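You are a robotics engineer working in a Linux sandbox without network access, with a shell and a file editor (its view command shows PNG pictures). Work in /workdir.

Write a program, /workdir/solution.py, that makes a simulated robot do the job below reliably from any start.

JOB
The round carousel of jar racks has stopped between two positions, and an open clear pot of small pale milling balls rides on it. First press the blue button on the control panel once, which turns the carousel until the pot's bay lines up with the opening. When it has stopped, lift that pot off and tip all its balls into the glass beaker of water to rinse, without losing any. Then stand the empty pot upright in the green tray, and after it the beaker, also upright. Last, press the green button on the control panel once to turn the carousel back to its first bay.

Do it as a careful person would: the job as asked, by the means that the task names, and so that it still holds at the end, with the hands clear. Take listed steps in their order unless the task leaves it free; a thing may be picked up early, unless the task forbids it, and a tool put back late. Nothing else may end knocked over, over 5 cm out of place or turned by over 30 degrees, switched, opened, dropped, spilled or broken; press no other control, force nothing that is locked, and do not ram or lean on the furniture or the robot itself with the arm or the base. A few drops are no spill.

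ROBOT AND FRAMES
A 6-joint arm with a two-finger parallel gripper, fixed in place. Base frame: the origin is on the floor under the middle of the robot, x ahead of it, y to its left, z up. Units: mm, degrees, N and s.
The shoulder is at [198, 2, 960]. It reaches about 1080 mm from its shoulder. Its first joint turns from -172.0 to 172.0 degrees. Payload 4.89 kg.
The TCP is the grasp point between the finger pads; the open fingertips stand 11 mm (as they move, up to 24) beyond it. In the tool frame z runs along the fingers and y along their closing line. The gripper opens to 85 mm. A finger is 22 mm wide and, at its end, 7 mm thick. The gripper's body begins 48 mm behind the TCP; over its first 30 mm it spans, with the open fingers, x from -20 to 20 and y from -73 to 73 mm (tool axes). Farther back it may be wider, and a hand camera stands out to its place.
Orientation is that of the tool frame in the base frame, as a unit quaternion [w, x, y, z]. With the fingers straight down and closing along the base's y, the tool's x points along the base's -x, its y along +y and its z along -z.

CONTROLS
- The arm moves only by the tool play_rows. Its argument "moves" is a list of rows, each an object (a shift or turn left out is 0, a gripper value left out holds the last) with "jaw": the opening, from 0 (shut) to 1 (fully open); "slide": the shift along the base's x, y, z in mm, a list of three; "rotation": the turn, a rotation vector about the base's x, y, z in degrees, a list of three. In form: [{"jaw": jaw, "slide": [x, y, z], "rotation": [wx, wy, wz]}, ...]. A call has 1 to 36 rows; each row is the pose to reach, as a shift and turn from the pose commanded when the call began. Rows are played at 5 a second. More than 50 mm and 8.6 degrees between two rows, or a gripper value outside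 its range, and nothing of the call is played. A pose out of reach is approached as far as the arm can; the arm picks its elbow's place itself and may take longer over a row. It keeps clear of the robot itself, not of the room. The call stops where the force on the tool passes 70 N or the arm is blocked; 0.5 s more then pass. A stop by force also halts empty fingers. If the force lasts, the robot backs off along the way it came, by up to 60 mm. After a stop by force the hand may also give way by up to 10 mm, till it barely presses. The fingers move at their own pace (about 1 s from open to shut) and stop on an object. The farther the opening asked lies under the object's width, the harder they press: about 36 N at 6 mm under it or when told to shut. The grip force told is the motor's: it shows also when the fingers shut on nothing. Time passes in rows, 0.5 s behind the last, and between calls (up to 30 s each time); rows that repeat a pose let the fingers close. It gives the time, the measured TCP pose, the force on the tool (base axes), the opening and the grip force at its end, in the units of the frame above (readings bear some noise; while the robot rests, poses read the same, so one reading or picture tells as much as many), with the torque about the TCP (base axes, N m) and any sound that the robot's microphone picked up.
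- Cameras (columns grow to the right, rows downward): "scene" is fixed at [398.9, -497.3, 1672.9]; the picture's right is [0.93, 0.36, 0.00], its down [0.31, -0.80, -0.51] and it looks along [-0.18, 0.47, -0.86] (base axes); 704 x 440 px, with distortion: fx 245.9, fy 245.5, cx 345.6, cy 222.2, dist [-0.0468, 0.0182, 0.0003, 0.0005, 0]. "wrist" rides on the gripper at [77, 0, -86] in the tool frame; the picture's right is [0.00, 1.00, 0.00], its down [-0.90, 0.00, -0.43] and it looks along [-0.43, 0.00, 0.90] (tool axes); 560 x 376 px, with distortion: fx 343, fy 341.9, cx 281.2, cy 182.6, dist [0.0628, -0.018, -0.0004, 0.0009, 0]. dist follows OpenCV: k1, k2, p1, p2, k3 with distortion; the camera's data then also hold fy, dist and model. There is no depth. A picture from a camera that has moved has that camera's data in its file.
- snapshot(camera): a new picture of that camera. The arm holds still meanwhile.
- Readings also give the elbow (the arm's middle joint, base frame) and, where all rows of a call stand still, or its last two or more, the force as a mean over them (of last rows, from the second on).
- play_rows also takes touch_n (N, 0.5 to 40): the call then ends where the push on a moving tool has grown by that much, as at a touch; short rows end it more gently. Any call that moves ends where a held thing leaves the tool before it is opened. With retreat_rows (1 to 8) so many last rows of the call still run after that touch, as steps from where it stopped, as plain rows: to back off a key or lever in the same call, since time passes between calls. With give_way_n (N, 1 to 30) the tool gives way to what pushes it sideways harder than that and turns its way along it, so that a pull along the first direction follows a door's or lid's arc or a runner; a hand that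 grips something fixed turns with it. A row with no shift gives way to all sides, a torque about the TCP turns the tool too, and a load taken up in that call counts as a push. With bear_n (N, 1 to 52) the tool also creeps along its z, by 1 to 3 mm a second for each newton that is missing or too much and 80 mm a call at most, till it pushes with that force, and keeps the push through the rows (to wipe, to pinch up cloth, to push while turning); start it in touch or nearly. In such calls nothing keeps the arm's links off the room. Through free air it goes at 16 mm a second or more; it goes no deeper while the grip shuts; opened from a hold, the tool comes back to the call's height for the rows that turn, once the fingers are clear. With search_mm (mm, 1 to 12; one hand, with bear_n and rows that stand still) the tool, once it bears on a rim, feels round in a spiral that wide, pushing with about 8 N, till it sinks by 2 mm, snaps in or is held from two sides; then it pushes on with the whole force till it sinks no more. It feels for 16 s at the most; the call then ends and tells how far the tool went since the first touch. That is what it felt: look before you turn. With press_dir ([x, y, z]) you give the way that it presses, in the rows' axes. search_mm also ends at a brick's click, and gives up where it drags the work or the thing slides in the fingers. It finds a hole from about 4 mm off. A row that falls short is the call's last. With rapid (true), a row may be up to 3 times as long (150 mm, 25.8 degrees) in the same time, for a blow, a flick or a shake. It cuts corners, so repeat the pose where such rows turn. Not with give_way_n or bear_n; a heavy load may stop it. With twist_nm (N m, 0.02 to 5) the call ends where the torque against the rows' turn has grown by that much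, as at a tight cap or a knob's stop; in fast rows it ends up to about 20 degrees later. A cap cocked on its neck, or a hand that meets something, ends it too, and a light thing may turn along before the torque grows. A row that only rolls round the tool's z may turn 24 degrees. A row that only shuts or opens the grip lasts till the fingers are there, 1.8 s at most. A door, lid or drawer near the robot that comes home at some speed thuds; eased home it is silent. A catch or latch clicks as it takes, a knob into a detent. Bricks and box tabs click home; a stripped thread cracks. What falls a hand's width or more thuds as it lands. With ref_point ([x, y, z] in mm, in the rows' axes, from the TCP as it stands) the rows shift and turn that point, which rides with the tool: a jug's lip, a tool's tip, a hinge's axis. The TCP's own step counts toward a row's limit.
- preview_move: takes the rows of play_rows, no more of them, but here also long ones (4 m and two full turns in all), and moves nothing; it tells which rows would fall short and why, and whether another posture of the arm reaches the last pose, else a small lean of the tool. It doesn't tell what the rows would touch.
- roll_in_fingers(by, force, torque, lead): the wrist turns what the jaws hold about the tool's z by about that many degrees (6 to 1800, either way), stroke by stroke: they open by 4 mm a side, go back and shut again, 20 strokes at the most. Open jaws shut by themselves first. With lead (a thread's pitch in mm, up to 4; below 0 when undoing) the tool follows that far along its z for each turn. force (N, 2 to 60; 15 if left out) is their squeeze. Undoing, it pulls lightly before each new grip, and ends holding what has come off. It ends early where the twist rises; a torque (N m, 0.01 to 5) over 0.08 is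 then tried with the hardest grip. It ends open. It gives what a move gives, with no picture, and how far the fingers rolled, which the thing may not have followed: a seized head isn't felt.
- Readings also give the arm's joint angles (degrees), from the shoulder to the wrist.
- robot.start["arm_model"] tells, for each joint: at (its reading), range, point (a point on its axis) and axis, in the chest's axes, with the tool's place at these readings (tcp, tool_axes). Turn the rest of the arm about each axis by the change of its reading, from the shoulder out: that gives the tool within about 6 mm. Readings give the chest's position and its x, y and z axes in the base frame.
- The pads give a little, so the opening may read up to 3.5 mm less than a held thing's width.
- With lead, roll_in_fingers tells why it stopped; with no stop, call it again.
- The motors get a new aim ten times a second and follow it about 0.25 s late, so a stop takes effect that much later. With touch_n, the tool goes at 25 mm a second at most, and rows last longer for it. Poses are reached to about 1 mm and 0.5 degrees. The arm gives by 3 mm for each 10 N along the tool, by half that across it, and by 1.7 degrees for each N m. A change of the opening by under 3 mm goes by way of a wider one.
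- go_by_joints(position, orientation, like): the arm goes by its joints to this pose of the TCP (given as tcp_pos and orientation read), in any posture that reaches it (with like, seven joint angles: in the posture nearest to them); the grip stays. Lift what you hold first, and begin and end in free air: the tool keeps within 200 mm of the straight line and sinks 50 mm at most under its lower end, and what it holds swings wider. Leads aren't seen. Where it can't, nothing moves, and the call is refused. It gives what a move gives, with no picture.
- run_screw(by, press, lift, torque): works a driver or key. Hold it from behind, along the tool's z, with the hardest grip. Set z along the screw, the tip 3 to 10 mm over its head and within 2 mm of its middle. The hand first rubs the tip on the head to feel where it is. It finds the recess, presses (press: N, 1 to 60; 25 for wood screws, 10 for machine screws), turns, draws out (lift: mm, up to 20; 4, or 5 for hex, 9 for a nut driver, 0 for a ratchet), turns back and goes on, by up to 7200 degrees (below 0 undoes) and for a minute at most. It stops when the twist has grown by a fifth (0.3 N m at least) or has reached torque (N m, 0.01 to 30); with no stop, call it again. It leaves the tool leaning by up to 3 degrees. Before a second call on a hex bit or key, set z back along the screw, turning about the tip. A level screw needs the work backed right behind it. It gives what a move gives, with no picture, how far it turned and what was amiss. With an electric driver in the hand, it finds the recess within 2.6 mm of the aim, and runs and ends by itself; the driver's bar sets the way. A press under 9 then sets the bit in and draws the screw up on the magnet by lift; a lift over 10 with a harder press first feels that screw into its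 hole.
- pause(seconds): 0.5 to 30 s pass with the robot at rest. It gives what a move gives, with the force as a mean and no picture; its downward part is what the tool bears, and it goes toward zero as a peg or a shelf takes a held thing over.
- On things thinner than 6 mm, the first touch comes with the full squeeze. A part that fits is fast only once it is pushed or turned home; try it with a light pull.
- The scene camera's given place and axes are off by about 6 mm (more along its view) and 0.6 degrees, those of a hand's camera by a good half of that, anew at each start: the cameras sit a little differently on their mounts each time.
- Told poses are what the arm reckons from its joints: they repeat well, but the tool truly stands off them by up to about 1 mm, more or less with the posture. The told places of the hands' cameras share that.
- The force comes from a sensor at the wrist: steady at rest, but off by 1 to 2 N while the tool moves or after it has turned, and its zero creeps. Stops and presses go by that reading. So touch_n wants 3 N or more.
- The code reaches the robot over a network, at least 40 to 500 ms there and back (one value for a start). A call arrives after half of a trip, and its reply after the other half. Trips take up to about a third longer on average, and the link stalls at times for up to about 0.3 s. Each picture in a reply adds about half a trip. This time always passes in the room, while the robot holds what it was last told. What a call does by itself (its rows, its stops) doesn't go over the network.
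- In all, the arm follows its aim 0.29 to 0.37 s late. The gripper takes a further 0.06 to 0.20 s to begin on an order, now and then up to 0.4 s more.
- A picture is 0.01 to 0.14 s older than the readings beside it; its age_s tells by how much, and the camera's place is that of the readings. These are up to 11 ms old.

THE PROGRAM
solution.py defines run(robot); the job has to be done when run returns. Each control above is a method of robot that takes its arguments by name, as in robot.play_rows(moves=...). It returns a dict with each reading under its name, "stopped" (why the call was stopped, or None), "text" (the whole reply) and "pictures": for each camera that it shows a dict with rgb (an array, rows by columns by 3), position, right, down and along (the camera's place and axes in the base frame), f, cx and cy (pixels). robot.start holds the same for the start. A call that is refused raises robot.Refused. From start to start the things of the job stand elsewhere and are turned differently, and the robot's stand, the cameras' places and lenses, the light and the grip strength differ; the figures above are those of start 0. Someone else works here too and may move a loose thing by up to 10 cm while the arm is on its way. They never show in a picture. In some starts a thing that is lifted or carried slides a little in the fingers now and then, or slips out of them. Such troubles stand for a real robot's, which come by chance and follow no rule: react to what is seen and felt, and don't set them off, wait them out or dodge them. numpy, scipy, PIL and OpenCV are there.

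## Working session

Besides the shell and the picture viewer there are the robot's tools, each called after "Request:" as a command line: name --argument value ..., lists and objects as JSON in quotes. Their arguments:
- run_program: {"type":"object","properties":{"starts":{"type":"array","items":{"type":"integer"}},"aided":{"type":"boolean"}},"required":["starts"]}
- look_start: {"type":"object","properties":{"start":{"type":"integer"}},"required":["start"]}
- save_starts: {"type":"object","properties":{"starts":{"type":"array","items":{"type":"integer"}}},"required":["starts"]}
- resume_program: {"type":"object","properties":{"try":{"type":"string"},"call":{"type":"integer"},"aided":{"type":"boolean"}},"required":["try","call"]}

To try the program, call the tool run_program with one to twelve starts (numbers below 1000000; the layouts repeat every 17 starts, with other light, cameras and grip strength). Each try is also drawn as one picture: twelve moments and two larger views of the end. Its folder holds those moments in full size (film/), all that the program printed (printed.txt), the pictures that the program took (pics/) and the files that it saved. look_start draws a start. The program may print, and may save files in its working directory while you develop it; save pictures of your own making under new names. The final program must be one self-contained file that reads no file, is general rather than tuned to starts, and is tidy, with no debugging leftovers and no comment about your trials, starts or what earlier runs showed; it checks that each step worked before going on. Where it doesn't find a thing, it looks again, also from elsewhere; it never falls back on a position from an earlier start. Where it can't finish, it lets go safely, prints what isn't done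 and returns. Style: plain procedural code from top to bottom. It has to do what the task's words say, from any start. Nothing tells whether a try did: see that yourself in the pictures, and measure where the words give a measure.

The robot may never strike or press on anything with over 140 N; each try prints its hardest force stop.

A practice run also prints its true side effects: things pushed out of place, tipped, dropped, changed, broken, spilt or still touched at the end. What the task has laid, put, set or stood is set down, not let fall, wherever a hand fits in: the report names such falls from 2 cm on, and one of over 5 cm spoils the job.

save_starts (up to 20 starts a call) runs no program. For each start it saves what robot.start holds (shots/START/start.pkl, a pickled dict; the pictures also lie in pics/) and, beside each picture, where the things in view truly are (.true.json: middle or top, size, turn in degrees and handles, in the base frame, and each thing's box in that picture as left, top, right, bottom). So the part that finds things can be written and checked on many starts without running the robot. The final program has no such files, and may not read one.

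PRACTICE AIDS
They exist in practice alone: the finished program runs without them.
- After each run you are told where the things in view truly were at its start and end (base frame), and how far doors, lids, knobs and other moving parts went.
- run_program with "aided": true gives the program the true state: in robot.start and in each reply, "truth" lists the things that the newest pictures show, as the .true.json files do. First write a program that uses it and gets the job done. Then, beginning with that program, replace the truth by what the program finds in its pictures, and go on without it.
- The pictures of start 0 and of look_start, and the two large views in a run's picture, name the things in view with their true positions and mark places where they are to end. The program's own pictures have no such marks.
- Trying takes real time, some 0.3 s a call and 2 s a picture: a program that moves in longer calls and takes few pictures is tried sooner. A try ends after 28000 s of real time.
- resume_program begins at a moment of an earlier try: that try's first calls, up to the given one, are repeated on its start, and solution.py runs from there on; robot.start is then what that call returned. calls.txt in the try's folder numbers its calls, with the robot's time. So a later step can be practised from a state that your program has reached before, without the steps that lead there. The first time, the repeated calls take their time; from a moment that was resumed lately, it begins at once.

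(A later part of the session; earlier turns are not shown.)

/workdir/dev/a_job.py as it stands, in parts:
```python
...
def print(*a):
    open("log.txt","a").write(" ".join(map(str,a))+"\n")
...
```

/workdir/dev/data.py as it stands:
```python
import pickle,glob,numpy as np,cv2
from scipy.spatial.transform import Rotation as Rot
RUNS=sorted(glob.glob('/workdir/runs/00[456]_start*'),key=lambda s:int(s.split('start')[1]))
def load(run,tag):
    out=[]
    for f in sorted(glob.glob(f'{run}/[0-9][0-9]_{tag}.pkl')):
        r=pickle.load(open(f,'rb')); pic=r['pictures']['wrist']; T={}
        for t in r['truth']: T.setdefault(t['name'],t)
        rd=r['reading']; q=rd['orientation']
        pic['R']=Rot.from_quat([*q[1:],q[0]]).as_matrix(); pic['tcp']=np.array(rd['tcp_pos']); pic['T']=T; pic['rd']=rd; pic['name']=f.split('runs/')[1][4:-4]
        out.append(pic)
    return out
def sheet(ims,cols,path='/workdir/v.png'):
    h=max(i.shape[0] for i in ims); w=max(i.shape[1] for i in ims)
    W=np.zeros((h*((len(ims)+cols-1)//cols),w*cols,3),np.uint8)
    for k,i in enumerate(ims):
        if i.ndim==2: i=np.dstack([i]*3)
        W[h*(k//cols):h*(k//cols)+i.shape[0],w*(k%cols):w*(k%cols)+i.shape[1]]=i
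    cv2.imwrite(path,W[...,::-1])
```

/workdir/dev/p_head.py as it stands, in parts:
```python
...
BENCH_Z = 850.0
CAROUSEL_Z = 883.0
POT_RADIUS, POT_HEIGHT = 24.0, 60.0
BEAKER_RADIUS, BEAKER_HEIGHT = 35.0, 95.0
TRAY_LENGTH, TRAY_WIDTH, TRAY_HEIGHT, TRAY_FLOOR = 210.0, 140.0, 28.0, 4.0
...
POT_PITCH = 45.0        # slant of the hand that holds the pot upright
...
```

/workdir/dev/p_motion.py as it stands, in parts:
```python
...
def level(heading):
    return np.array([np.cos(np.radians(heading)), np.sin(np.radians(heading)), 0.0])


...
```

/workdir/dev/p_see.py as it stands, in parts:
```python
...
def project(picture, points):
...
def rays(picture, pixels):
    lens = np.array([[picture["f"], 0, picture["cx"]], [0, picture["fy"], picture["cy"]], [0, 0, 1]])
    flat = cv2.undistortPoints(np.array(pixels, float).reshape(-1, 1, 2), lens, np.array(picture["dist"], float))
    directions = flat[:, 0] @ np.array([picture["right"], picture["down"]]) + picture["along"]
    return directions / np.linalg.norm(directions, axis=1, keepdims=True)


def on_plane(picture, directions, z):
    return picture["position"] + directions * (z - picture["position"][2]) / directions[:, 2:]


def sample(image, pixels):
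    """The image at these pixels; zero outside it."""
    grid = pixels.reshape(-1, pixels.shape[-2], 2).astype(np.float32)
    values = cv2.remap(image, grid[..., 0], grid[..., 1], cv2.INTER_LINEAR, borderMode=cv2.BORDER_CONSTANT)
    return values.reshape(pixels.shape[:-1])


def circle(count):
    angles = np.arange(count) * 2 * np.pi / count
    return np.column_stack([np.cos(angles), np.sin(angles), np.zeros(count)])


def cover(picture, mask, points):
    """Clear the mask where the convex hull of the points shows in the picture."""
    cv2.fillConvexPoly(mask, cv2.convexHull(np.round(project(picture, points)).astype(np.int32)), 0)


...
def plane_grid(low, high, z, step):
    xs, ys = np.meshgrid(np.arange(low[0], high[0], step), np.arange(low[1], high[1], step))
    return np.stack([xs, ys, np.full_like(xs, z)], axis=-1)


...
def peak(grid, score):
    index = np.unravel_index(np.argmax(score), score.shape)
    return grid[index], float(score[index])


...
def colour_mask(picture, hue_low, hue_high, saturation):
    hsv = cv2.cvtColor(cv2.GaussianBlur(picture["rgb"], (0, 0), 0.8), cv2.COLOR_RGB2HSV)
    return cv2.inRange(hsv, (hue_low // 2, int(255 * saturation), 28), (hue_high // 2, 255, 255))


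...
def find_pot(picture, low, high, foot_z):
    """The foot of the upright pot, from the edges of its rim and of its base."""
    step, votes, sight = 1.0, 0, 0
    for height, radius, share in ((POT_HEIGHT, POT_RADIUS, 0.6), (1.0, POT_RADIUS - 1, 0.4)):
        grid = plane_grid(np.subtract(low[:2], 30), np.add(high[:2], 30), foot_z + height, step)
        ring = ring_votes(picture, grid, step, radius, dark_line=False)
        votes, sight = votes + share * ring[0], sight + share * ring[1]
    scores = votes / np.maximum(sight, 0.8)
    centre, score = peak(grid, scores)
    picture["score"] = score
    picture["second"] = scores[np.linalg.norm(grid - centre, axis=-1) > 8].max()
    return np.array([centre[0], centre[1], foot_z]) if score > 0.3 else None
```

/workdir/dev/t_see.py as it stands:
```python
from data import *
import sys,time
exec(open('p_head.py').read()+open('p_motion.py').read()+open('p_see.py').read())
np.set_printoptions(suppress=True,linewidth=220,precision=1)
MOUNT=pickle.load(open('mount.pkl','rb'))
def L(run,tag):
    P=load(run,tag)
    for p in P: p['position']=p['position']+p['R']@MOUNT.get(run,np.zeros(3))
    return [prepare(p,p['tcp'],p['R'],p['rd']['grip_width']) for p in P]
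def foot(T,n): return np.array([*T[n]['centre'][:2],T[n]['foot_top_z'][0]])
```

View /workdir/v.png

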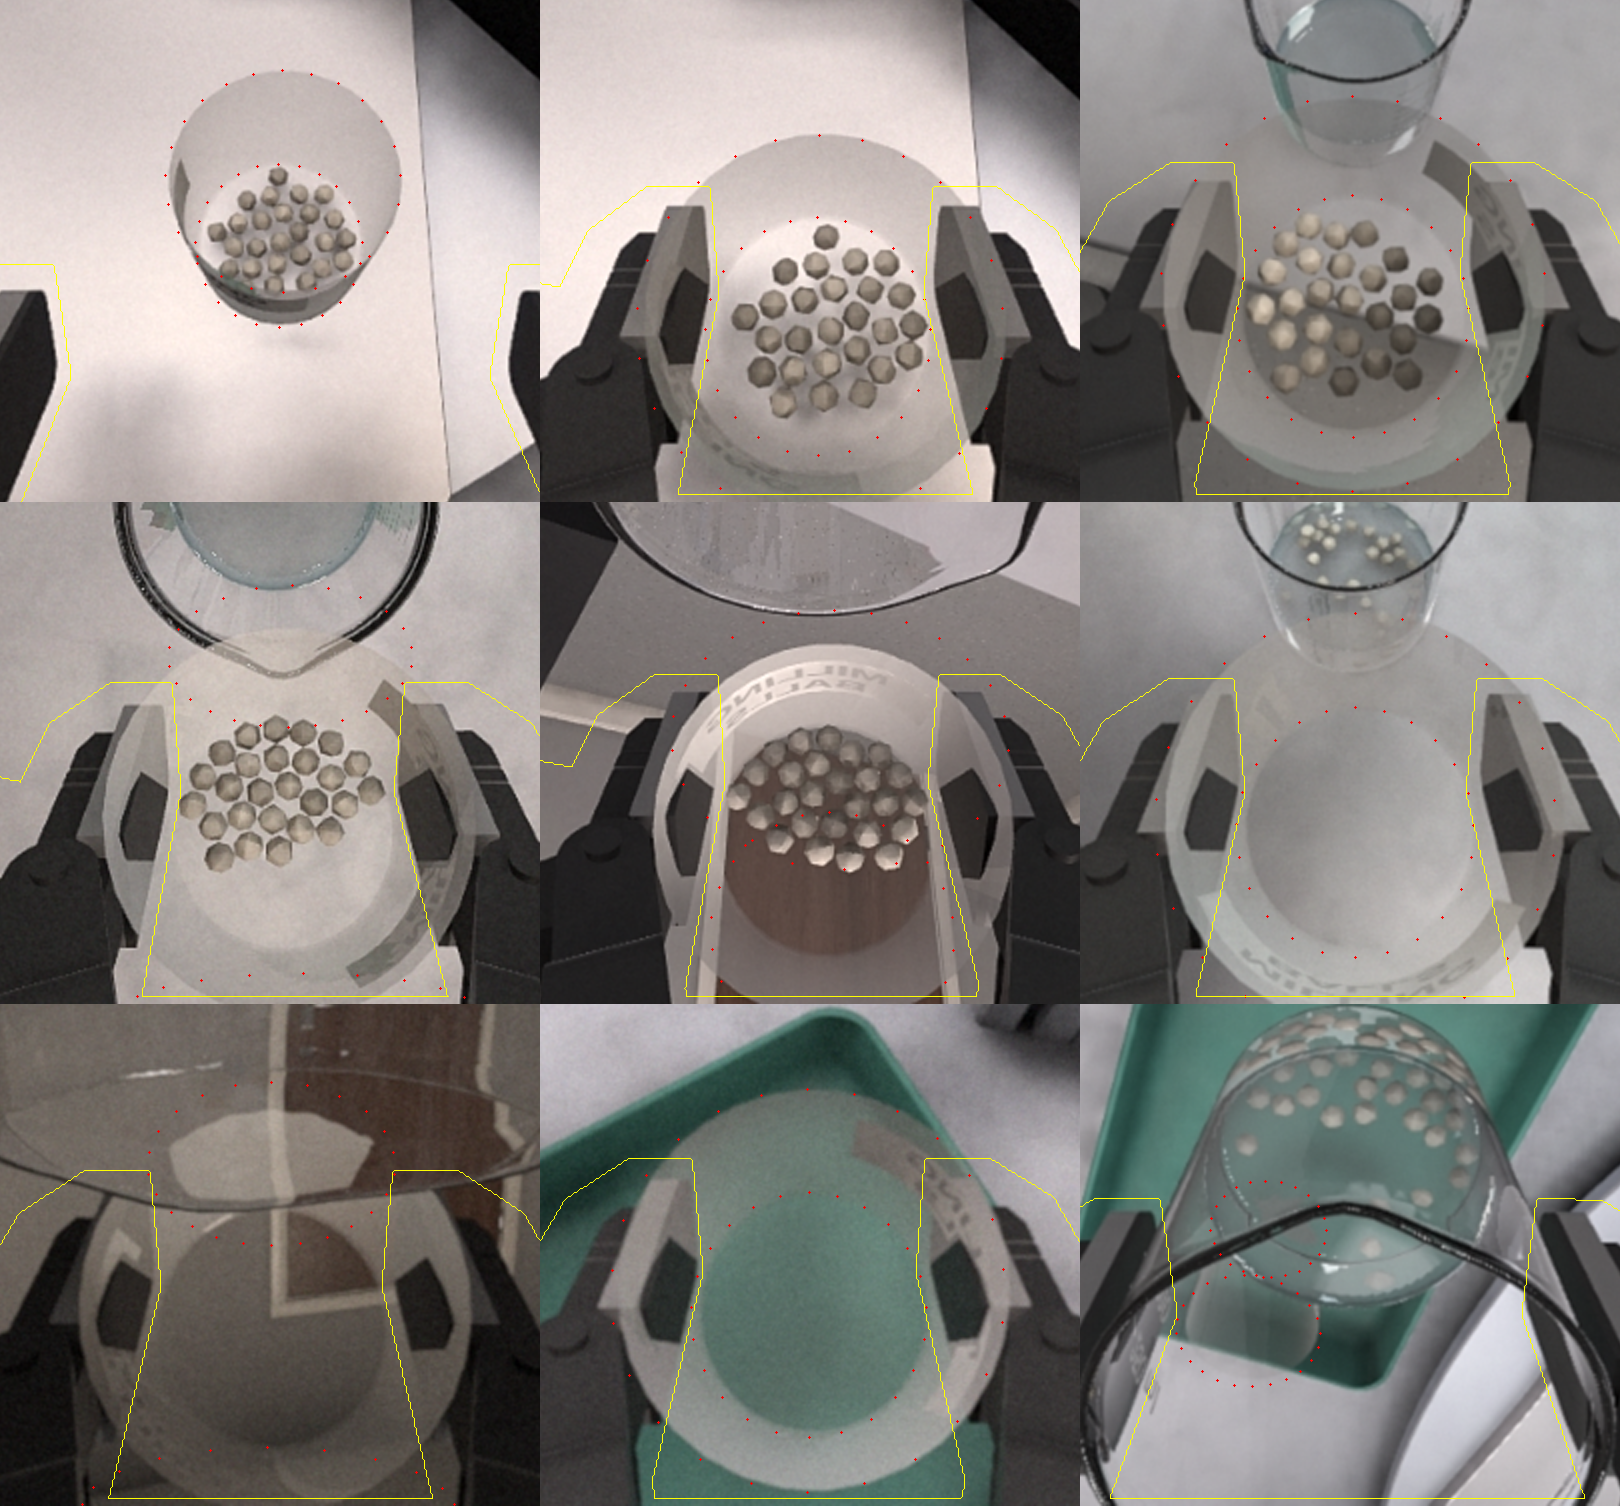

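```bash
cd /workdir/dev; cat > t4.py <<'E'
from t_see import *
C=circle(60)
for hh in (60,58,0,2,4):
    rs=np.arange(20,26,0.25); acc=np.zeros(len(rs))
    for run in RUNS:
        for tag in ('pot55','pot130','potleft','potlift'):
            p=L(run,tag)[0]; b=foot(p['T'],'ball pot'); sh=cv2.GaussianBlur(p['shade'],(0,0),0.8)
            v=sample(sh,project(p,b+[0,0,hh]+C[:,None]*(rs+.3)[:,None]))-sample(sh,project(p,b+[0,0,hh]+C[:,None]*(rs-.3)[:,None]))
            acc+=np.minimum(np.abs(v),0.06).mean(0)
    print(hh,rs[acc.argmax()],(acc*10).round(0))
E
python3 t4.py
python3 - <<'E'
s=open('/workdir/dev/p_see.py').read()
s+='''def pot_frame(axes, lean):
    """Forward and upward axes of the held pot, which leans forward in the fingers by so many degrees."""
    angle = np.radians(POT_PITCH - np.asarray(lean, float))[..., None]
    forward = np.sin(angle) * axes[:, 0] + np.cos(angle) * axes[:, 2]
    upward = np.cos(angle) * axes[:, 0] - np.sin(angle) * axes[:, 2]
    return forward, upward


def held_pot_points(picture, grip, height, radius, count):
    """A circle on the held pot. The grip is how far its middle has slid forward and up, and its lean."""
    grip = np.asarray(grip, float)
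    forward, upward = pot_frame(picture["axes"], 0)
    middle = picture["tcp"] + grip[..., :1] * forward + grip[..., 1:2] * upward
    forward, upward = pot_frame(picture["axes"], -grip[..., 2])
    ring = circle(count) * radius
    centre = middle + (height - POT_HEIGHT / 2) * upward
    return centre[..., None, :] + ring[:, :1] * forward[..., None, :] + ring[:, 1:2] * picture["axes"][:, 1]


def find_pot_grip(picture):
    """How the pot sits in the fingers, from its rim and base circles; None if they do not show."""
    grip = np.array([0.0, -7.0, 0.0])
    for steps, reach, blur in (([1.2, 1.5, 2.0], 9, 2.0), ([0.3, 0.4, 0.5], 6, 1.0)):
        shade = cv2.GaussianBlur(picture["shade"], (0, 0), blur)
        ticks = np.arange(-reach, reach + 1)
        trials = grip + steps * np.stack(np.meshgrid(ticks, ticks, ticks), axis=-1).reshape(-1, 3)
        scores = 0
        for height, radius in POT_RINGS:
            outer, inner = (sample(shade, project(picture, held_pot_points(picture, trials, height, r, 48)))
                            for r in (radius + 0.3 * blur, radius - 0.3 * blur))
            scores = scores + np.where(outer > 2, np.minimum(np.abs(outer - inner) / 0.06, 1), 0.3).mean(axis=1) / 2
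        grip, score = peak(trials, scores)
    picture["score"] = score
    return grip if score > 0.45 else None


def pot_shows_balls(picture, grip):
    """Whether small round things lie on the floor of the held pot."""
    shade = picture["shade"]
    spots = np.abs(cv2.GaussianBlur(shade, (0, 0), 2.0) - cv2.medianBlur(np.uint8(shade * 40), 29) / 40)
    floor = np.ones(shade.shape, np.float32)
    cover(picture, floor, held_pot_points(picture, grip, 4, POT_RADIUS - 3.5, 24))
    return spots, floor


def tray_distance(points, tray, length, width):
    """Signed distance of level points from the tray's rounded outline."""
    offset, corner = points[..., :2] - tray[:2], 14.0
    along, across = level(tray[2])[:2], level(tray[2] + 90)[:2]
    a, b = np.abs(offset @ along) - length / 2 + corner, np.abs(offset @ across) - width / 2 + corner
    return np.hypot(np.maximum(a, 0), np.maximum(b, 0)) + np.minimum(np.maximum(a, b), 0) - corner


def find_tray(picture, low, high, guess=None):
    """The green tray's middle and heading as [x, y, heading], if enough of it shows to tell."""
    green = colour_mask(picture, 135, 185, 0.2)
    green = cv2.morphologyEx(green, cv2.MORPH_OPEN, np.ones((3, 3))) / np.float32(255)
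    step, rim_z = 4.0, BENCH_Z + TRAY_HEIGHT
    grid = plane_grid(np.subtract(low[:2], 130), np.add(high[:2], 130), rim_z, step)
    pixels = project(picture, grid)
    evidence = (2 * sample(green, pixels) - 1) * sample(picture["free"], pixels)
    patch = plane_grid([-132, -132], [133, 133], 0, step)
    matches = []
    for heading in range(0, 180, 4):
        shape = (tray_distance(patch, [0, 0, heading], TRAY_LENGTH, TRAY_WIDTH) < 0).astype(np.float32)
        scores = cv2.filter2D(evidence, -1, shape / shape.sum(), borderType=cv2.BORDER_CONSTANT)
        if guess is not None:
            turned = abs((heading - guess[2] + 90) % 180 - 90)
            scores -= 1e-4 * np.linalg.norm(grid[..., :2] - guess[:2], axis=-1) + 2e-4 * turned
        centre, score = peak(grid, scores)
        matches.append((score, centre[0], centre[1], heading))
    score, *rough = max(matches)
    picture["score"] = score
    if score < 0.2:
        return None

    rows, columns = np.nonzero((green - cv2.erode(green, np.ones((3, 3)))) * cv2.erode(picture["free"], np.ones((5, 5))))
    if len(rows) < 60:
        return None
    directions = rays(picture, np.column_stack([columns, rows])[::2])
    on_rim, on_bench = on_plane(picture, directions, rim_z), on_plane(picture, directions, BENCH_Z)

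    def outline_misfit(tray):
        return np.minimum(tray_distance(on_rim, tray, TRAY_LENGTH, TRAY_WIDTH),
                          tray_distance(on_bench, tray, TRAY_LENGTH - 10, TRAY_WIDTH - 10))

    fit = least_squares(lambda tray: np.append(outline_misfit(tray), 0.1 * (tray - rough)), rough,
                        loss="cauchy", f_scale=2.0)
    matched = np.abs(fit.fun[:-3]) < 3
    firmness = np.linalg.eigvalsh(fit.jac[:-3][matched, :2].T @ fit.jac[:-3][matched, :2])[0]
    picture["firm"] = firmness
    return fit.x if firmness > 8 else None


'''
open('/workdir/dev/p_see.py','w').write(s)
E
```

```text
60 23.75 [13. 13. 14. 14. 14. 14. 14. 14. 14. 14. 16. 18. 21. 24. 27. 29. 28. 26. 23. 20. 18. 15. 14. 12.]
58 24.25 [14. 14. 14. 14. 14. 14. 15. 15. 15. 15. 15. 16. 17. 18. 21. 24. 26. 28. 27. 26. 23. 20. 17. 15.]
0 23.5 [17. 17. 16. 16. 16. 16. 16. 16. 17. 18. 19. 21. 22. 23. 23. 23. 22. 20. 19. 17. 15. 13. 11. 10.]
2 23.5 [17. 16. 16. 16. 16. 16. 16. 16. 17. 18. 19. 20. 21. 21. 21. 21. 20. 19. 18. 17. 15. 14. 12. 10.]
4 23.75 [16. 16. 16. 16. 16. 16. 16. 16. 17. 17. 18. 18. 19. 19. 19. 19. 19. 18. 18. 17. 16. 14. 13. 11.]
```

```bash
cd /workdir/dev; sed -i 's/pot_frame(picture\["axes"\], -grip\[..., 2\])/pot_frame(picture["axes"], grip[..., 2])/' p_see.py
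sed -i 's/^POT_RADIUS, POT_HEIGHT = 24.0, 60.0/&\nPOT_RINGS = ((POT_HEIGHT, 23.7), (0.5, 23.3))  # height and radius of its rim and of its base/' p_head.py
python3 - <<'E'
s=open('p_see.py').read()
s=s.replace("for height, radius, share in ((POT_HEIGHT, POT_RADIUS, 0.6), (1.0, POT_RADIUS - 1, 0.4)):","for (height, radius), share in zip(POT_RINGS, (0.6, 0.4)):")
s=s.replace('''    scores = votes / np.maximum(sight, 0.8)
''','''    scores = cv2.GaussianBlur(votes / np.maximum(sight, 0.8), (0, 0), 0.8)
''')
open('p_see.py','w').write(s)
E
cat > t5.py <<'E'
from t_see import *
from collections import defaultdict
E=defaultdict(list)
for run in RUNS:
    for tag in ('potheld','potlift','potout','bkfar','bknear','tilt75','back','trayfar','traynear','potdown'):
        for p in L(run,tag):
            g=find_pot_grip(p); T=p['T']['ball pot']; f,u=pot_frame(p['R'],0); d=np.array(T['centre'])-p['tcp']
            pitch=np.degrees(np.arctan2(-p['R'][2,2],p['R'][2,0]))
            if g is None: print('none',p['name'],p['score']); continue
            e=[g[0]-d@f,g[1]-d@u,abs(g[2]+pitch-45)-T['tilt'],100*p['score']]
            if max(np.abs(e[:2]))>3 or abs(e[2])>3: print(p['name'],g,np.array(e))
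            E['grip '+tag].append(e)
    for tag in ('pot130','bktop','bluefar','survey'):
        p=L(run,tag)[0]; find_pot_grip(p); E['nogrip'].append([100*p['score']])
    for tag in ('potfar','pot130','pot55','pot0','potleft'):
        for p in L(run,tag)[-1:]:
            b=foot(p['T'],'ball pot')
            r=find_pot(p,b-100,b+100,b[2])
            if r is None or np.linalg.norm(r-b)>6: print('pot',p['name'],round(p['score'],2),r is not None and r-b); continue
            h=p['R'][:,1]; e=r-b
            E['pot '+tag].append([-e@np.cross(h,[0,0,1]),e@h,100*p['score'],100*p['second']])
    for tag in ('survey','trayfar','traynear','potleft','bktray','bktray2','bkleft'):
        for p in L(run,tag):
            T=p['T']['jar tray']; c=np.array(T.get('top',T.get('centre'))); B=np.array(p['T']['back button']['centre'])
            r=find_tray(p,*((B+[-380,-250,0],B+[50,700,0]) if tag=='survey' else (c-110,c+110)),None)
            if r is None: E['tray none '+tag].append([100*p['score']]); continue
            e=np.array([*(r[:2]-c[:2]),(r[2]-T['yaw']+90)%180-90,100*p['score'],p['firm']])
            if np.abs(e[:3]).max()>5: print('tray',p['name'],e)
            else: E['tray '+tag].append(e)
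for k,v in sorted(E.items()):
    v=np.array(v); print(k,len(v),'mean',v.mean(0),'min',v.min(0),'max',v.max(0))
E
time python3 t5.py
```

```text
start0/12_potheld [ 3.3 -0.2 -9.5] [ 3.6  1.7  9.7 70.4]
start0/13_potlift [  0.9   3.4 -12. ] [ 1.3  5.  12.  66.5]
start0/14_potout [  6.    0.8 -16. ] [ 6.8  2.1 14.7 64.9]
start0/15_bkfar [ 3.  -0.3 -9. ] [ 3.   0.9  9.2 64.6]
start0/19_back [ 3.  -0.4 -9. ] [ 3.3  1.7  8.  52.7]
start0/21_traynear [ 2.7 -0.3  7.5] [ 3.   1.4  6.5 68.1]
start1/12_potheld [  1.5 -20.2  16.5] [  1.6 -18.1  16.3  64.4]
start1/13_potlift [  8.4   0.9 -19. ] [ 8.5  2.9 19.2 63.9]
start1/14_potout [  8.1   0.4 -19. ] [ 8.2  2.7 17.6 59. ]
start1/15_bkfar [  6.3  -0.2 -13. ] [ 5.8  1.6 13.4 53.5]
start1/20_trayfar [-0.6  1.4  0. ] [-1.7  3.9  0.1 57.9]
start1/21_traynear [ 4.2 -1.3  7. ] [ 3.7  1.1  7.  57.1]
start2/12_potheld [-3.9 -1.8 12. ] [-3.9  0.8 11.8 68.9]
start2/13_potlift [-5.1  0.1 12.5] [-5.1  2.7 12.3 69.4]
start2/14_potout [-3.3 -2.5 10.5] [-3.1  0.8  9.8 61. ]
start2/16_bknear [ 0.3 -0.9  3.5] [ 0.8  2.2  3.7 58.5]
tray start2/30_bktray [26.8 15.  -0.5 22.7 13.6]
start4/12_potheld [  8.4   1.6 -20. ] [ 8.   4.2 19.7 65.3]
start4/13_potlift [  8.7   1.2 -20. ] [ 8.1  4.1 19.4 66.1]
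start4/14_potout [  4.2   5.9 -13.5] [ 3.1  8.1 13.1 58. ]
start4/15_bkfar [  4.8   1.4 -11.5] [ 4.2  4.2 10.9 53.4]
start4/17_tilt75 [ 1.8 -5.9  1. ] [ 0.3 -3.8  0.7 57.8]
start4/19_back [-0.6  1.  -0.5] [-0.7  4.6  0.7 50.8]
start4/20_trayfar [ 6.   5.8 11. ] [ 5.2  8.5 10.7 60.4]
start4/21_traynear [1.2 1.  2. ] [ 0.9  3.7  2.1 57.4]
start4/22_potdown [1.5 1.4 2.5] [ 1.1  4.2  2.8 60.7]
tray start4/01_survey [-6.3 -0.5 -0.4 73.5 33.9]
tray start4/21_traynear [-44.6 -39.8   0.2  27.2  58.5]
start5/13_potlift [  7.8   0.6 -19. ] [ 7.7  3.  19.  59.6]
start5/14_potout [  4.5   8.5 -19. ] [ 4.3 11.1 18.8 55.1]
start5/15_bkfar [  2.4 -17.5   7.5] [  2.8 -15.3   7.6  59.6]
start5/20_trayfar [-1.8 -4.9  0.5] [-0.1 -3.1  0.4 61.8]
tray start5/01_survey [ 3.   5.4 -0.6 68.7 35.3]
start6/13_potlift [-4.2  1.6 10.5] [-5.1  3.4 10.3 67.6]
start6/15_bkfar [  3.3   3.6 -14. ] [ 4.4  4.8 14.1 48.9]
none start6/19_back 0.37194111943244934
start6/20_trayfar [-0.6 -4.8  0. ] [ 0.7 -3.1  0.2 62.3]
tray start6/30_bktray [ 8.1 45.4  0.8 23.4 29.2]
start7/12_potheld [  6.6  -1.  -16.5] [ 6.5  1.2 16.5 77.3]
start7/13_potlift [  6.6  -0.6 -16.5] [ 6.5  1.3 16.5 77.4]
start7/14_potout [  4.5   3.  -19. ] [ 4.4  5.3 18.  62.8]
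start7/15_bkfar [-3.6 -8.1 -1. ] [-0.6 -4.3  1.2 66.3]
start7/16_bknear [  4.5  -0.1 -17.5] [  8.1   3.5 -18.2  65.3]
start8/12_potheld [-2.4 -0.9  7. ] [-3.2  1.4  7.1 66.4]
start8/13_potlift [-3.9 -0.6 12.5] [-4.6  2.  12.6 72.1]
start8/14_potout [-2.7 -2.2 10.5] [-2.7 -0.4 10.6 60.7]
start8/15_bkfar [-3.3  1.  10. ] [-3.3  2.7  9.8 52.3]
start8/16_bknear [1.5 2.  2.5] [ 0.8  3.7  2.4 51.4]
none start8/19_back 0.43484488129615784
start8/20_trayfar [  2.1 -10.1   1.5] [ 1.7 -7.4  1.5 63. ]
start8/21_traynear [ 2.1 -7.7  1.5] [ 1.8 -5.2  1.4 54. ]
start8/22_potdown [ 1.5 -8.6  1.5] [ 0.9 -6.3  1.7 64.4]
start9/12_potheld [ 3.6 -0.6 -9.5] [ 3.3  1.   9.5 70.9]
start9/13_potlift [  3.9  -0.4 -10. ] [ 3.5  1.4 10.  66.9]
start9/14_potout [  5.1  -0.3 -13. ] [ 5.3  1.4 13.1 67.3]
start9/15_bkfar [  0.9   1.4 -17. ] [ 3.8  5.  14.8 59.1]
start9/16_bknear [  3.3   2.9 -18.5] [  6.4   5.8 -15.8  59.9]
start9/19_back [  2.7  -0.3 -16.5] [ 5.   2.7 13.7 47.7]
start9/20_trayfar [-2.7 -6.7 -2. ] [ 0.1 -3.7 -0.9 57.8]
start10/13_potlift [  3.9 -18.3  11.5] [  3.8 -16.4  11.4  55.2]
start10/14_potout [-5.1  1.2 15.5] [-5.5  3.3 15.7 58. ]
start10/16_bknear [  6.3  -6.4 -18. ] [  6.2  -4.  -17.8  51.4]
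start11/13_potlift [  1.8 -18.9  11. ] [  1.8 -16.9  11.1  55.2]
start11/14_potout [  5.1   7.4 -19. ] [ 4.6  9.4 19.2 56. ]
start11/20_trayfar [ 8.4 -0.4 14.5] [ 8.1  1.9 13.5 55.4]
start12/12_potheld [  6.3   0.4 -16. ] [ 6.7  2.4 16.1 76.1]
start12/13_potlift [  6.3  -0.3 -16. ] [ 6.5  1.5 16.1 73.2]
start12/14_potout [  6.6   0.5 -16.5] [ 6.7  2.8 15.  68. ]
start12/15_bkfar [  6.3  -1.1 -13.5] [ 6.9  0.6 13.7 63.2]
start12/19_back [  7.2  -0.6 -16.5] [ 7.5  2.2 16.5 51.3]
start13/14_potout [  6.   -0.2 -14.5] [ 5.4  1.3 14.4 65. ]
start13/15_bkfar [  6.6   0.8 -15.5] [ 6.3  2.8 15.4 75. ]
tray start13/30_bktray [ 59.9 -55.4   2.4  21.7  10.7]
start14/12_potheld [  4.8 -16.9   0. ] [  4.9 -14.8   0.   55.9]
start14/13_potlift [  4.8 -16.9   1. ] [  5.1 -14.4   1.   56.1]
start14/14_potout [-5.7  0.5 11. ] [-5.5  2.5 10.2 55.4]
start14/15_bkfar [  3.6   0.5 -11.5] [ 3.8  2.4 11.4 51.5]
start14/19_back [-0.9  0.9 -0.5] [-0.1  3.8  0.6 45.9]
start14/20_trayfar [-0.9  1.7 -1. ] [-0.   4.1  1.  62.5]
tray start14/30_bktray [17.6 60.6 -6.7 22.2 16.9]
start16/12_potheld [  6.    0.5 -14. ] [ 5.5  3.3 13.7 71.6]
start16/13_potlift [  6.3   0.5 -14.5] [ 5.8  2.7 13.7 71.7]
start16/14_potout [  3.3 -20.9  10.5] [  3.2 -18.3  10.7  60. ]
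start16/15_bkfar [ 3.6  0.5 -8. ] [ 3.1  3.2  7.4 60.1]
start16/16_bknear [  7.5   1.4 -18. ] [  7.    3.5 -17.5  55.7]
start16/17_tilt75 [  9.6   2.1 -20.5] [  9.1   4.8 -20.7  62.6]
start16/19_back [-3.6  5.4  2. ] [-0.4  4.1  0.1 55.8]
start16/20_trayfar [7.8 7.7 7. ] [13.6  6.   2.1 54.7]
tray start16/30_bktray [-9.8 30.8  0.5 29.5 11.1]
grip back 15 mean [ 0.9  1.1  3.  58.6] min [-0.7 -2.5 -0.8 45.9] max [ 7.5  4.6 16.5 74.3]
grip bkfar 17 mean [ 2.5  0.3  7.8 61.1] min [ -3.3 -15.3   0.   48.9] max [ 6.9  5.  15.4 75. ]
grip bknear 17 mean [ 1.5  0.8 -3.7 58.6] min [ -2.4  -4.  -18.2  51.2] max [ 8.1  5.8  3.7 69.5]
grip potdown 17 mean [ 0.3 -0.5  0.6 76.9] min [-0.8 -6.3 -1.  60.7] max [ 1.2  4.2  2.8 89.9]
grip potheld 17 mean [ 1.8 -0.9  7.2 67.6] min [ -3.9 -18.1   0.   55.9] max [ 8.   4.2 19.7 77.3]
grip potlift 17 mean [ 2.5 -0.9 10.9 65.7] min [ -5.1 -16.9   0.   55.2] max [ 8.5  5.  19.4 77.4]
grip potout 17 mean [ 2.1  2.1 12.  62.4] min [ -5.5 -18.3   0.4  55.1] max [ 8.2 11.1 19.2 80.4]
grip tilt75 17 mean [ 0.4  0.6 -1.1 75. ] min [ -1.5  -3.8 -20.7  57.8] max [ 9.1  4.8  1.5 89.2]
grip trayfar 17 mean [ 1.6  1.   1.8 62.3] min [-1.7 -7.4 -1.  54.3] max [13.6  8.5 13.5 73.1]
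grip traynear 17 mean [ 0.8  0.3  1.2 65.8] min [-0.8 -5.2 -0.9 54. ] max [ 3.7  3.7  7.  76. ]
nogrip 68 mean [38.1] min [22.2] max [61.2]
pot pot0 17 mean [-0.   0.1 67.9 37. ] min [-1.  -2.  58.3 32.2] max [ 1.   1.  72.8 42.7]
pot pot130 17 mean [-0.8 -0.2 75.  35.8] min [-2.  -1.  69.1 31.2] max [ 1.   1.  79.9 48.1]
pot pot55 17 mean [-1.8 -0.4 77.7 35.2] min [-4.  -2.  73.  32.2] max [ 0.   0.  82.3 39.4]
pot potfar 17 mean [-0.7 -0.4 70.3 40.4] min [-4.  -2.  58.  34.7] max [ 2.   1.  77.2 54. ]
pot potleft 17 mean [-0.6 -0.3 81.9 34.1] min [-2.2 -2.1 72.1 28.1] max [ 0.7  1.5 90.6 44. ]
tray bkleft 12 mean [-0.6  1.   0.1 29.8 67.1] min [-3.2 -0.4 -0.4 20.9 36.2] max [ 1.1  2.5  0.5 38.9 99.3]
tray bktray2 1 mean [-3.2  3.2  0.7 20.7 40.9] min [-3.2  3.2  0.7 20.7 40.9] max [-3.2  3.2  0.7 20.7 40.9]
tray none bkleft 5 mean [18.2] min [16.1] max [19.7]
tray none bktray 12 mean [16.9] min [10.1] max [25.2]
tray none bktray2 16 mean [11.9] min [4.9] max [19.1]
tray none traynear 4 mean [6.2] min [2.] max [11.4]
tray potleft 17 mean [-0.3 -0.6  0.2 68.  78.1] min [-3.5 -3.5 -0.6 41.8 37.1] max [  2.1   2.1   0.9  84.  139.5]
tray survey 32 mean [-0.5  0.9  0.3 87.7 28.2] min [-4.3 -2.6 -0.8 47.9 12.4] max [ 4.8  3.7  1.2 98.3 51.5]
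tray trayfar 17 mean [-0.4 -1.7  0.2 29.9 81. ] min [-2.2 -4.3 -0.5 21.4 28. ] max [  1.9   0.5   1.   41.  107.1]
tray traynear 12 mean [ -0.5  -1.7  -0.   45.2 111.9] min [-2.2 -4.  -0.9 28.1 20.5] max [  2.1   0.4   0.9  52.8 145. ]
real	0m48.371s
user	0m41.907s
sys	0m7.712s
```

```bash
cd /workdir; ls; ls dev; wc -l dev/*.py; cat dev/p_head.py dev/p_motion.py
```

```text
dev
m0.png
m1.png
m2.png
pics
runs
shots
solution.py
start0
tab.py
v.png
a_job.py
base.py
cam.py
data.py
e1.py
e2.py
kin.py
mont.py
mount.pkl
p_head.py
p_motion.py
p_see.py
summ.py
t1.py
t2.py
t3.py
t4.py
t5.py
t_plan.py
t_see.py
  103 dev/a_job.py
   34 dev/base.py
    6 dev/cam.py
   19 dev/data.py
   21 dev/e1.py
   18 dev/e2.py
   40 dev/kin.py
   13 dev/mont.py
   42 dev/p_head.py
  153 dev/p_motion.py
  307 dev/p_see.py
   20 dev/summ.py
   25 dev/t1.py
   10 dev/t2.py
   13 dev/t3.py
   10 dev/t4.py
   31 dev/t5.py
   23 dev/t_plan.py
   10 dev/t_see.py
  898 total
import cv2
import numpy as np
from scipy.optimize import least_squares
from scipy.spatial.transform import Rotation

# Sizes of the bench and the labware, in mm.
BENCH_Z = 850.0
CAROUSEL_Z = 883.0
POT_RADIUS, POT_HEIGHT = 24.0, 60.0
POT_RINGS = ((POT_HEIGHT, 23.7), (0.5, 23.3))  # height and radius of its rim and of its base
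BEAKER_RADIUS, BEAKER_HEIGHT = 35.0, 95.0
TRAY_LENGTH, TRAY_WIDTH, TRAY_HEIGHT, TRAY_FLOOR = 210.0, 140.0, 28.0, 4.0
BUTTON_SPACING, BUTTON_SIZE = 55.0, 22.0

# Fixed parts of the cell as boxes (low corner, high corner), measured from the blue button.
CELL_BOXES = np.array([
    [[50, -2000, -200], [2000, 105, 1500]],     # wall on the panel's side of the opening
    [[50, 640, -200], [2000, 2000, 1500]],      # wall on the other side
    [[0, -230, -45], [70, 40, 155]],            # control panel
    [[-50, -230, -35], [0, -85, 115]],          # its switches and emergency stop
    [[-235, -550, -200], [50, -285, 0]],        # mixer
    [[-105, -195, -200], [-15, -85, -120]],     # crucibles
    [[-90, 515, -200], [10, 665, -110]],        # transfer rack
    [[-150, 750, -200], [50, 950, 60]],         # ethanol bottle
    [[110, 105, -200], [900, 640, -135]],       # carousel plate
    [[-375, -2000, -900], [2000, 2000, -168]],  # bench
], float)

# The hand as spheres in the tool frame: x, y, z, radius.
HAND_SPHERES = np.array([
    [0, 0, -70, 24], [0, 50, -62, 24], [0, -50, -62, 24], [0, 0, -110, 42],
    [0, 0, -155, 42], [0, 0, -200, 45], [0, 0, -250, 52], [82, 0, -104, 30],
], float)

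POT_PITCH = 45.0        # slant of the hand that holds the pot upright
POT_GRIP_HEIGHT = 32.0  # TCP above the pot's foot
POUR_TILT = 122.0
BEAKER_GRIP_DEPTH = 24.0
PRESS_PITCH = 30.0
CARRY_Z = BENCH_Z + BEAKER_HEIGHT + 55


# ---------------------------------------------------------------- motion
# A pose is [x, y, z, heading, pitch]: the fingers point along the heading, pitched down
# from level, and close horizontally, with the hand camera above or ahead of them.

def tool_axes(heading, pitch):
    a, b = np.radians([heading, pitch])
    z = np.array([np.cos(b) * np.cos(a), np.cos(b) * np.sin(a), -np.sin(b)])
    x = np.array([np.sin(b) * np.cos(a), np.sin(b) * np.sin(a), np.cos(b)])
    return np.column_stack([x, np.cross(z, x), z])


def level(heading):
    return np.array([np.cos(np.radians(heading)), np.sin(np.radians(heading)), 0.0])


def pose(point, heading, pitch):
    return np.array([*point, heading, pitch], float)


def raised(target, z):
    return np.array([target[0], target[1], z, target[3], target[4]])


def tool_now(job):
    w, x, y, z = job["reading"]["orientation"]
    return np.array(job["reading"]["tcp_pos"], float), Rotation.from_quat([x, y, z, w]).as_matrix()


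def pose_now(job):
    """The measured pose, its angles unwrapped to lie near those last asked for."""
    point, axes = tool_now(job)
    heading = np.degrees(np.arctan2(axes[0, 1], -axes[1, 1]))
    heading += 360 * round((job["heading"] - heading) / 360)
    pitch = np.degrees(np.arctan2(-axes[2, 2], axes[2, 0]))
    return pose(point, heading, pitch)


def sample_path(poses, step_mm, step_deg, ease=True):
    """Poses along the polyline, at most a step apart, starting and ending gently."""
    poses = np.array(poses, float)
    legs = np.diff(poses, axis=0)
    cost = np.maximum(np.linalg.norm(legs[:, :3], axis=1) / step_mm, np.linalg.norm(legs[:, 3:], axis=1) / step_deg)
    along = np.concatenate([[0], np.cumsum(cost + 1e-6)])
    count = int(np.ceil(along[-1])) + (2 if ease else 0)
    rank = np.arange(count)
    pace = np.minimum(np.minimum(rank + 1, count - rank) / 3, 1) if ease else np.ones(count)
    marks = np.cumsum(pace) / pace.sum() * along[-1]
    return np.column_stack([np.interp(marks, along, poses[:, k]) for k in range(5)])


def rows_to(job, poses):
    point, axes = tool_now(job)
    return [{"slide": (p[:3] - point).tolist(),
             "rotation": Rotation.from_matrix(tool_axes(*p[3:]) @ axes.T).as_rotvec(degrees=True).tolist()}
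            for p in poses]


def play(job, rows, **options):
    job["reading"] = job["robot"].play_rows(moves=rows, **options)
    return job["reading"]


def move(job, poses, speed=200.0, turn=36.0, jaw=None, **options):
    """Go through the poses (mm/s, degrees/s). True if nothing stopped the arm."""
    start = pose_now(job)
    path = sample_path([start, *poses], speed / 5, turn / 5, ease="touch_n" not in options)
    while len(path):
        turned = np.cumsum(np.linalg.norm(np.diff(np.vstack([start, path])[:, 3:], axis=0), axis=1))
        count = min(36, int((turned < 165).sum()))
        rows = rows_to(job, path[:count])
        if jaw is not None:
            rows[0]["jaw"] = jaw
        job["heading"] = path[count // 2, 3]
        if play(job, rows, **options)["stopped"]:
            return False
        start, path = path[count - 1], path[count:]
    return True


def set_jaw(job, width):
    return play(job, [{"jaw": float(np.clip(width / 85, 0, 1))}] * 2)["grip_width"]


# ---------------------------------------------------------------- choosing a clear way

def arm_frames(job, joints):
    """TCP, tool axes, and a point and direction of each joint's axis, in the base frame."""
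    model = job["robot"].start["arm_model"]
    turn, shift = np.eye(3), np.array(job["robot"].start["chest position"], float)
    points, axes = [], []
    for point, axis, angle, zero in zip(np.array(model["point"]), np.array(model["axis"]), joints, model["at"]):
        points.append(turn @ point + shift)
        axes.append(turn @ axis)
        step = cv2.Rodrigues(axis * np.radians(angle - zero))[0]
        shift = shift + turn @ (point - step @ point)
        turn = turn @ step
    return turn @ model["tcp"] + shift, turn @ np.array(model["tool_axes"]).T, np.array(points), np.array(axes)


def solve_joints(job, target, joints):
    """Joint angles near the given ones that reach the pose, or None."""
    goal = tool_axes(*target[3:])
    for _ in range(25):
        tcp, tool, points, axes = arm_frames(job, joints)
        error = np.concatenate([target[:3] - tcp, 200 * cv2.Rodrigues(goal @ tool.T)[0].ravel()])
        if np.linalg.norm(error) < 1:
            return joints
        jacobian = np.vstack([np.cross(axes, tcp - points).T, 200 * axes.T])
        step = np.degrees(jacobian.T @ np.linalg.solve(jacobian @ jacobian.T + 25 * np.eye(6), error))
        joints = joints + step * min(1, 15 / np.abs(step).max())
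    return None


def arm_spheres(job, joints):
    tcp, tool, points, _ = arm_frames(job, joints)
    hand = np.column_stack([tcp + HAND_SPHERES[:, :3] @ tool.T, HAND_SPHERES[:, 3]])
    elbow, wrist_1, wrist_2 = points[3:6]
    links = [[*wrist_2, 58], [*wrist_1, 60], *([*(wrist_1 + (elbow - wrist_1) * s), 50] for s in (0.25, 0.5, 1))]
    return np.vstack([hand, links])


def obstacles(job):
    boxes = list(CELL_BOXES + job["blue"])
    boxes.append([[-100, -130, 0], [200, 130, 1060]])  # the robot's own stand and shoulder
    for name, radius, height in (("beaker", BEAKER_RADIUS, BEAKER_HEIGHT), ("pot", POT_RADIUS, POT_HEIGHT)):
        if job.get(name) is not None and job["held"] != name:
            boxes.append([job[name] - [radius, radius, 0], job[name] + [radius, radius, height]])
    return np.array(boxes, float)


def way_cost(job, poses):
    """Grows as the arm nears an obstacle, a joint limit or a wrist singularity; inf if it cannot go."""
    joints = np.array(job["reading"]["joint angles"], float)
    limits = np.array(job["robot"].start["arm_model"]["range"], float)
    moving = limits[:, 1] > limits[:, 0]
    boxes, gaps, margin, travel = obstacles(job), np.inf, np.inf, 0.0
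    for target in sample_path([pose_now(job), *poses], 40, 12, ease=False):
        reached = solve_joints(job, target, joints)
        if reached is None:
            return np.inf
        travel += np.abs(reached - joints).max()
        joints = reached
        margin = min(margin, (joints - limits[:, 0])[moving].min(), (limits[:, 1] - joints)[moving].min(),
                     joints[5] - 5, 175 - joints[5])
        spheres = arm_spheres(job, joints)
        centres = spheres[:, None, :3]
        outside = np.maximum(np.maximum(boxes[:, 0] - centres, centres - boxes[:, 1]), 0)
        gaps = np.minimum(gaps, np.linalg.norm(outside, axis=2) - spheres[:, 3:])
    if margin < 1 or gaps.min() < -8:
        return np.inf
    return (np.maximum(50 - gaps, 0) ** 2).sum() / 10 + 2 * max(18 - margin, 0) ** 2 + 0.3 * travel
```

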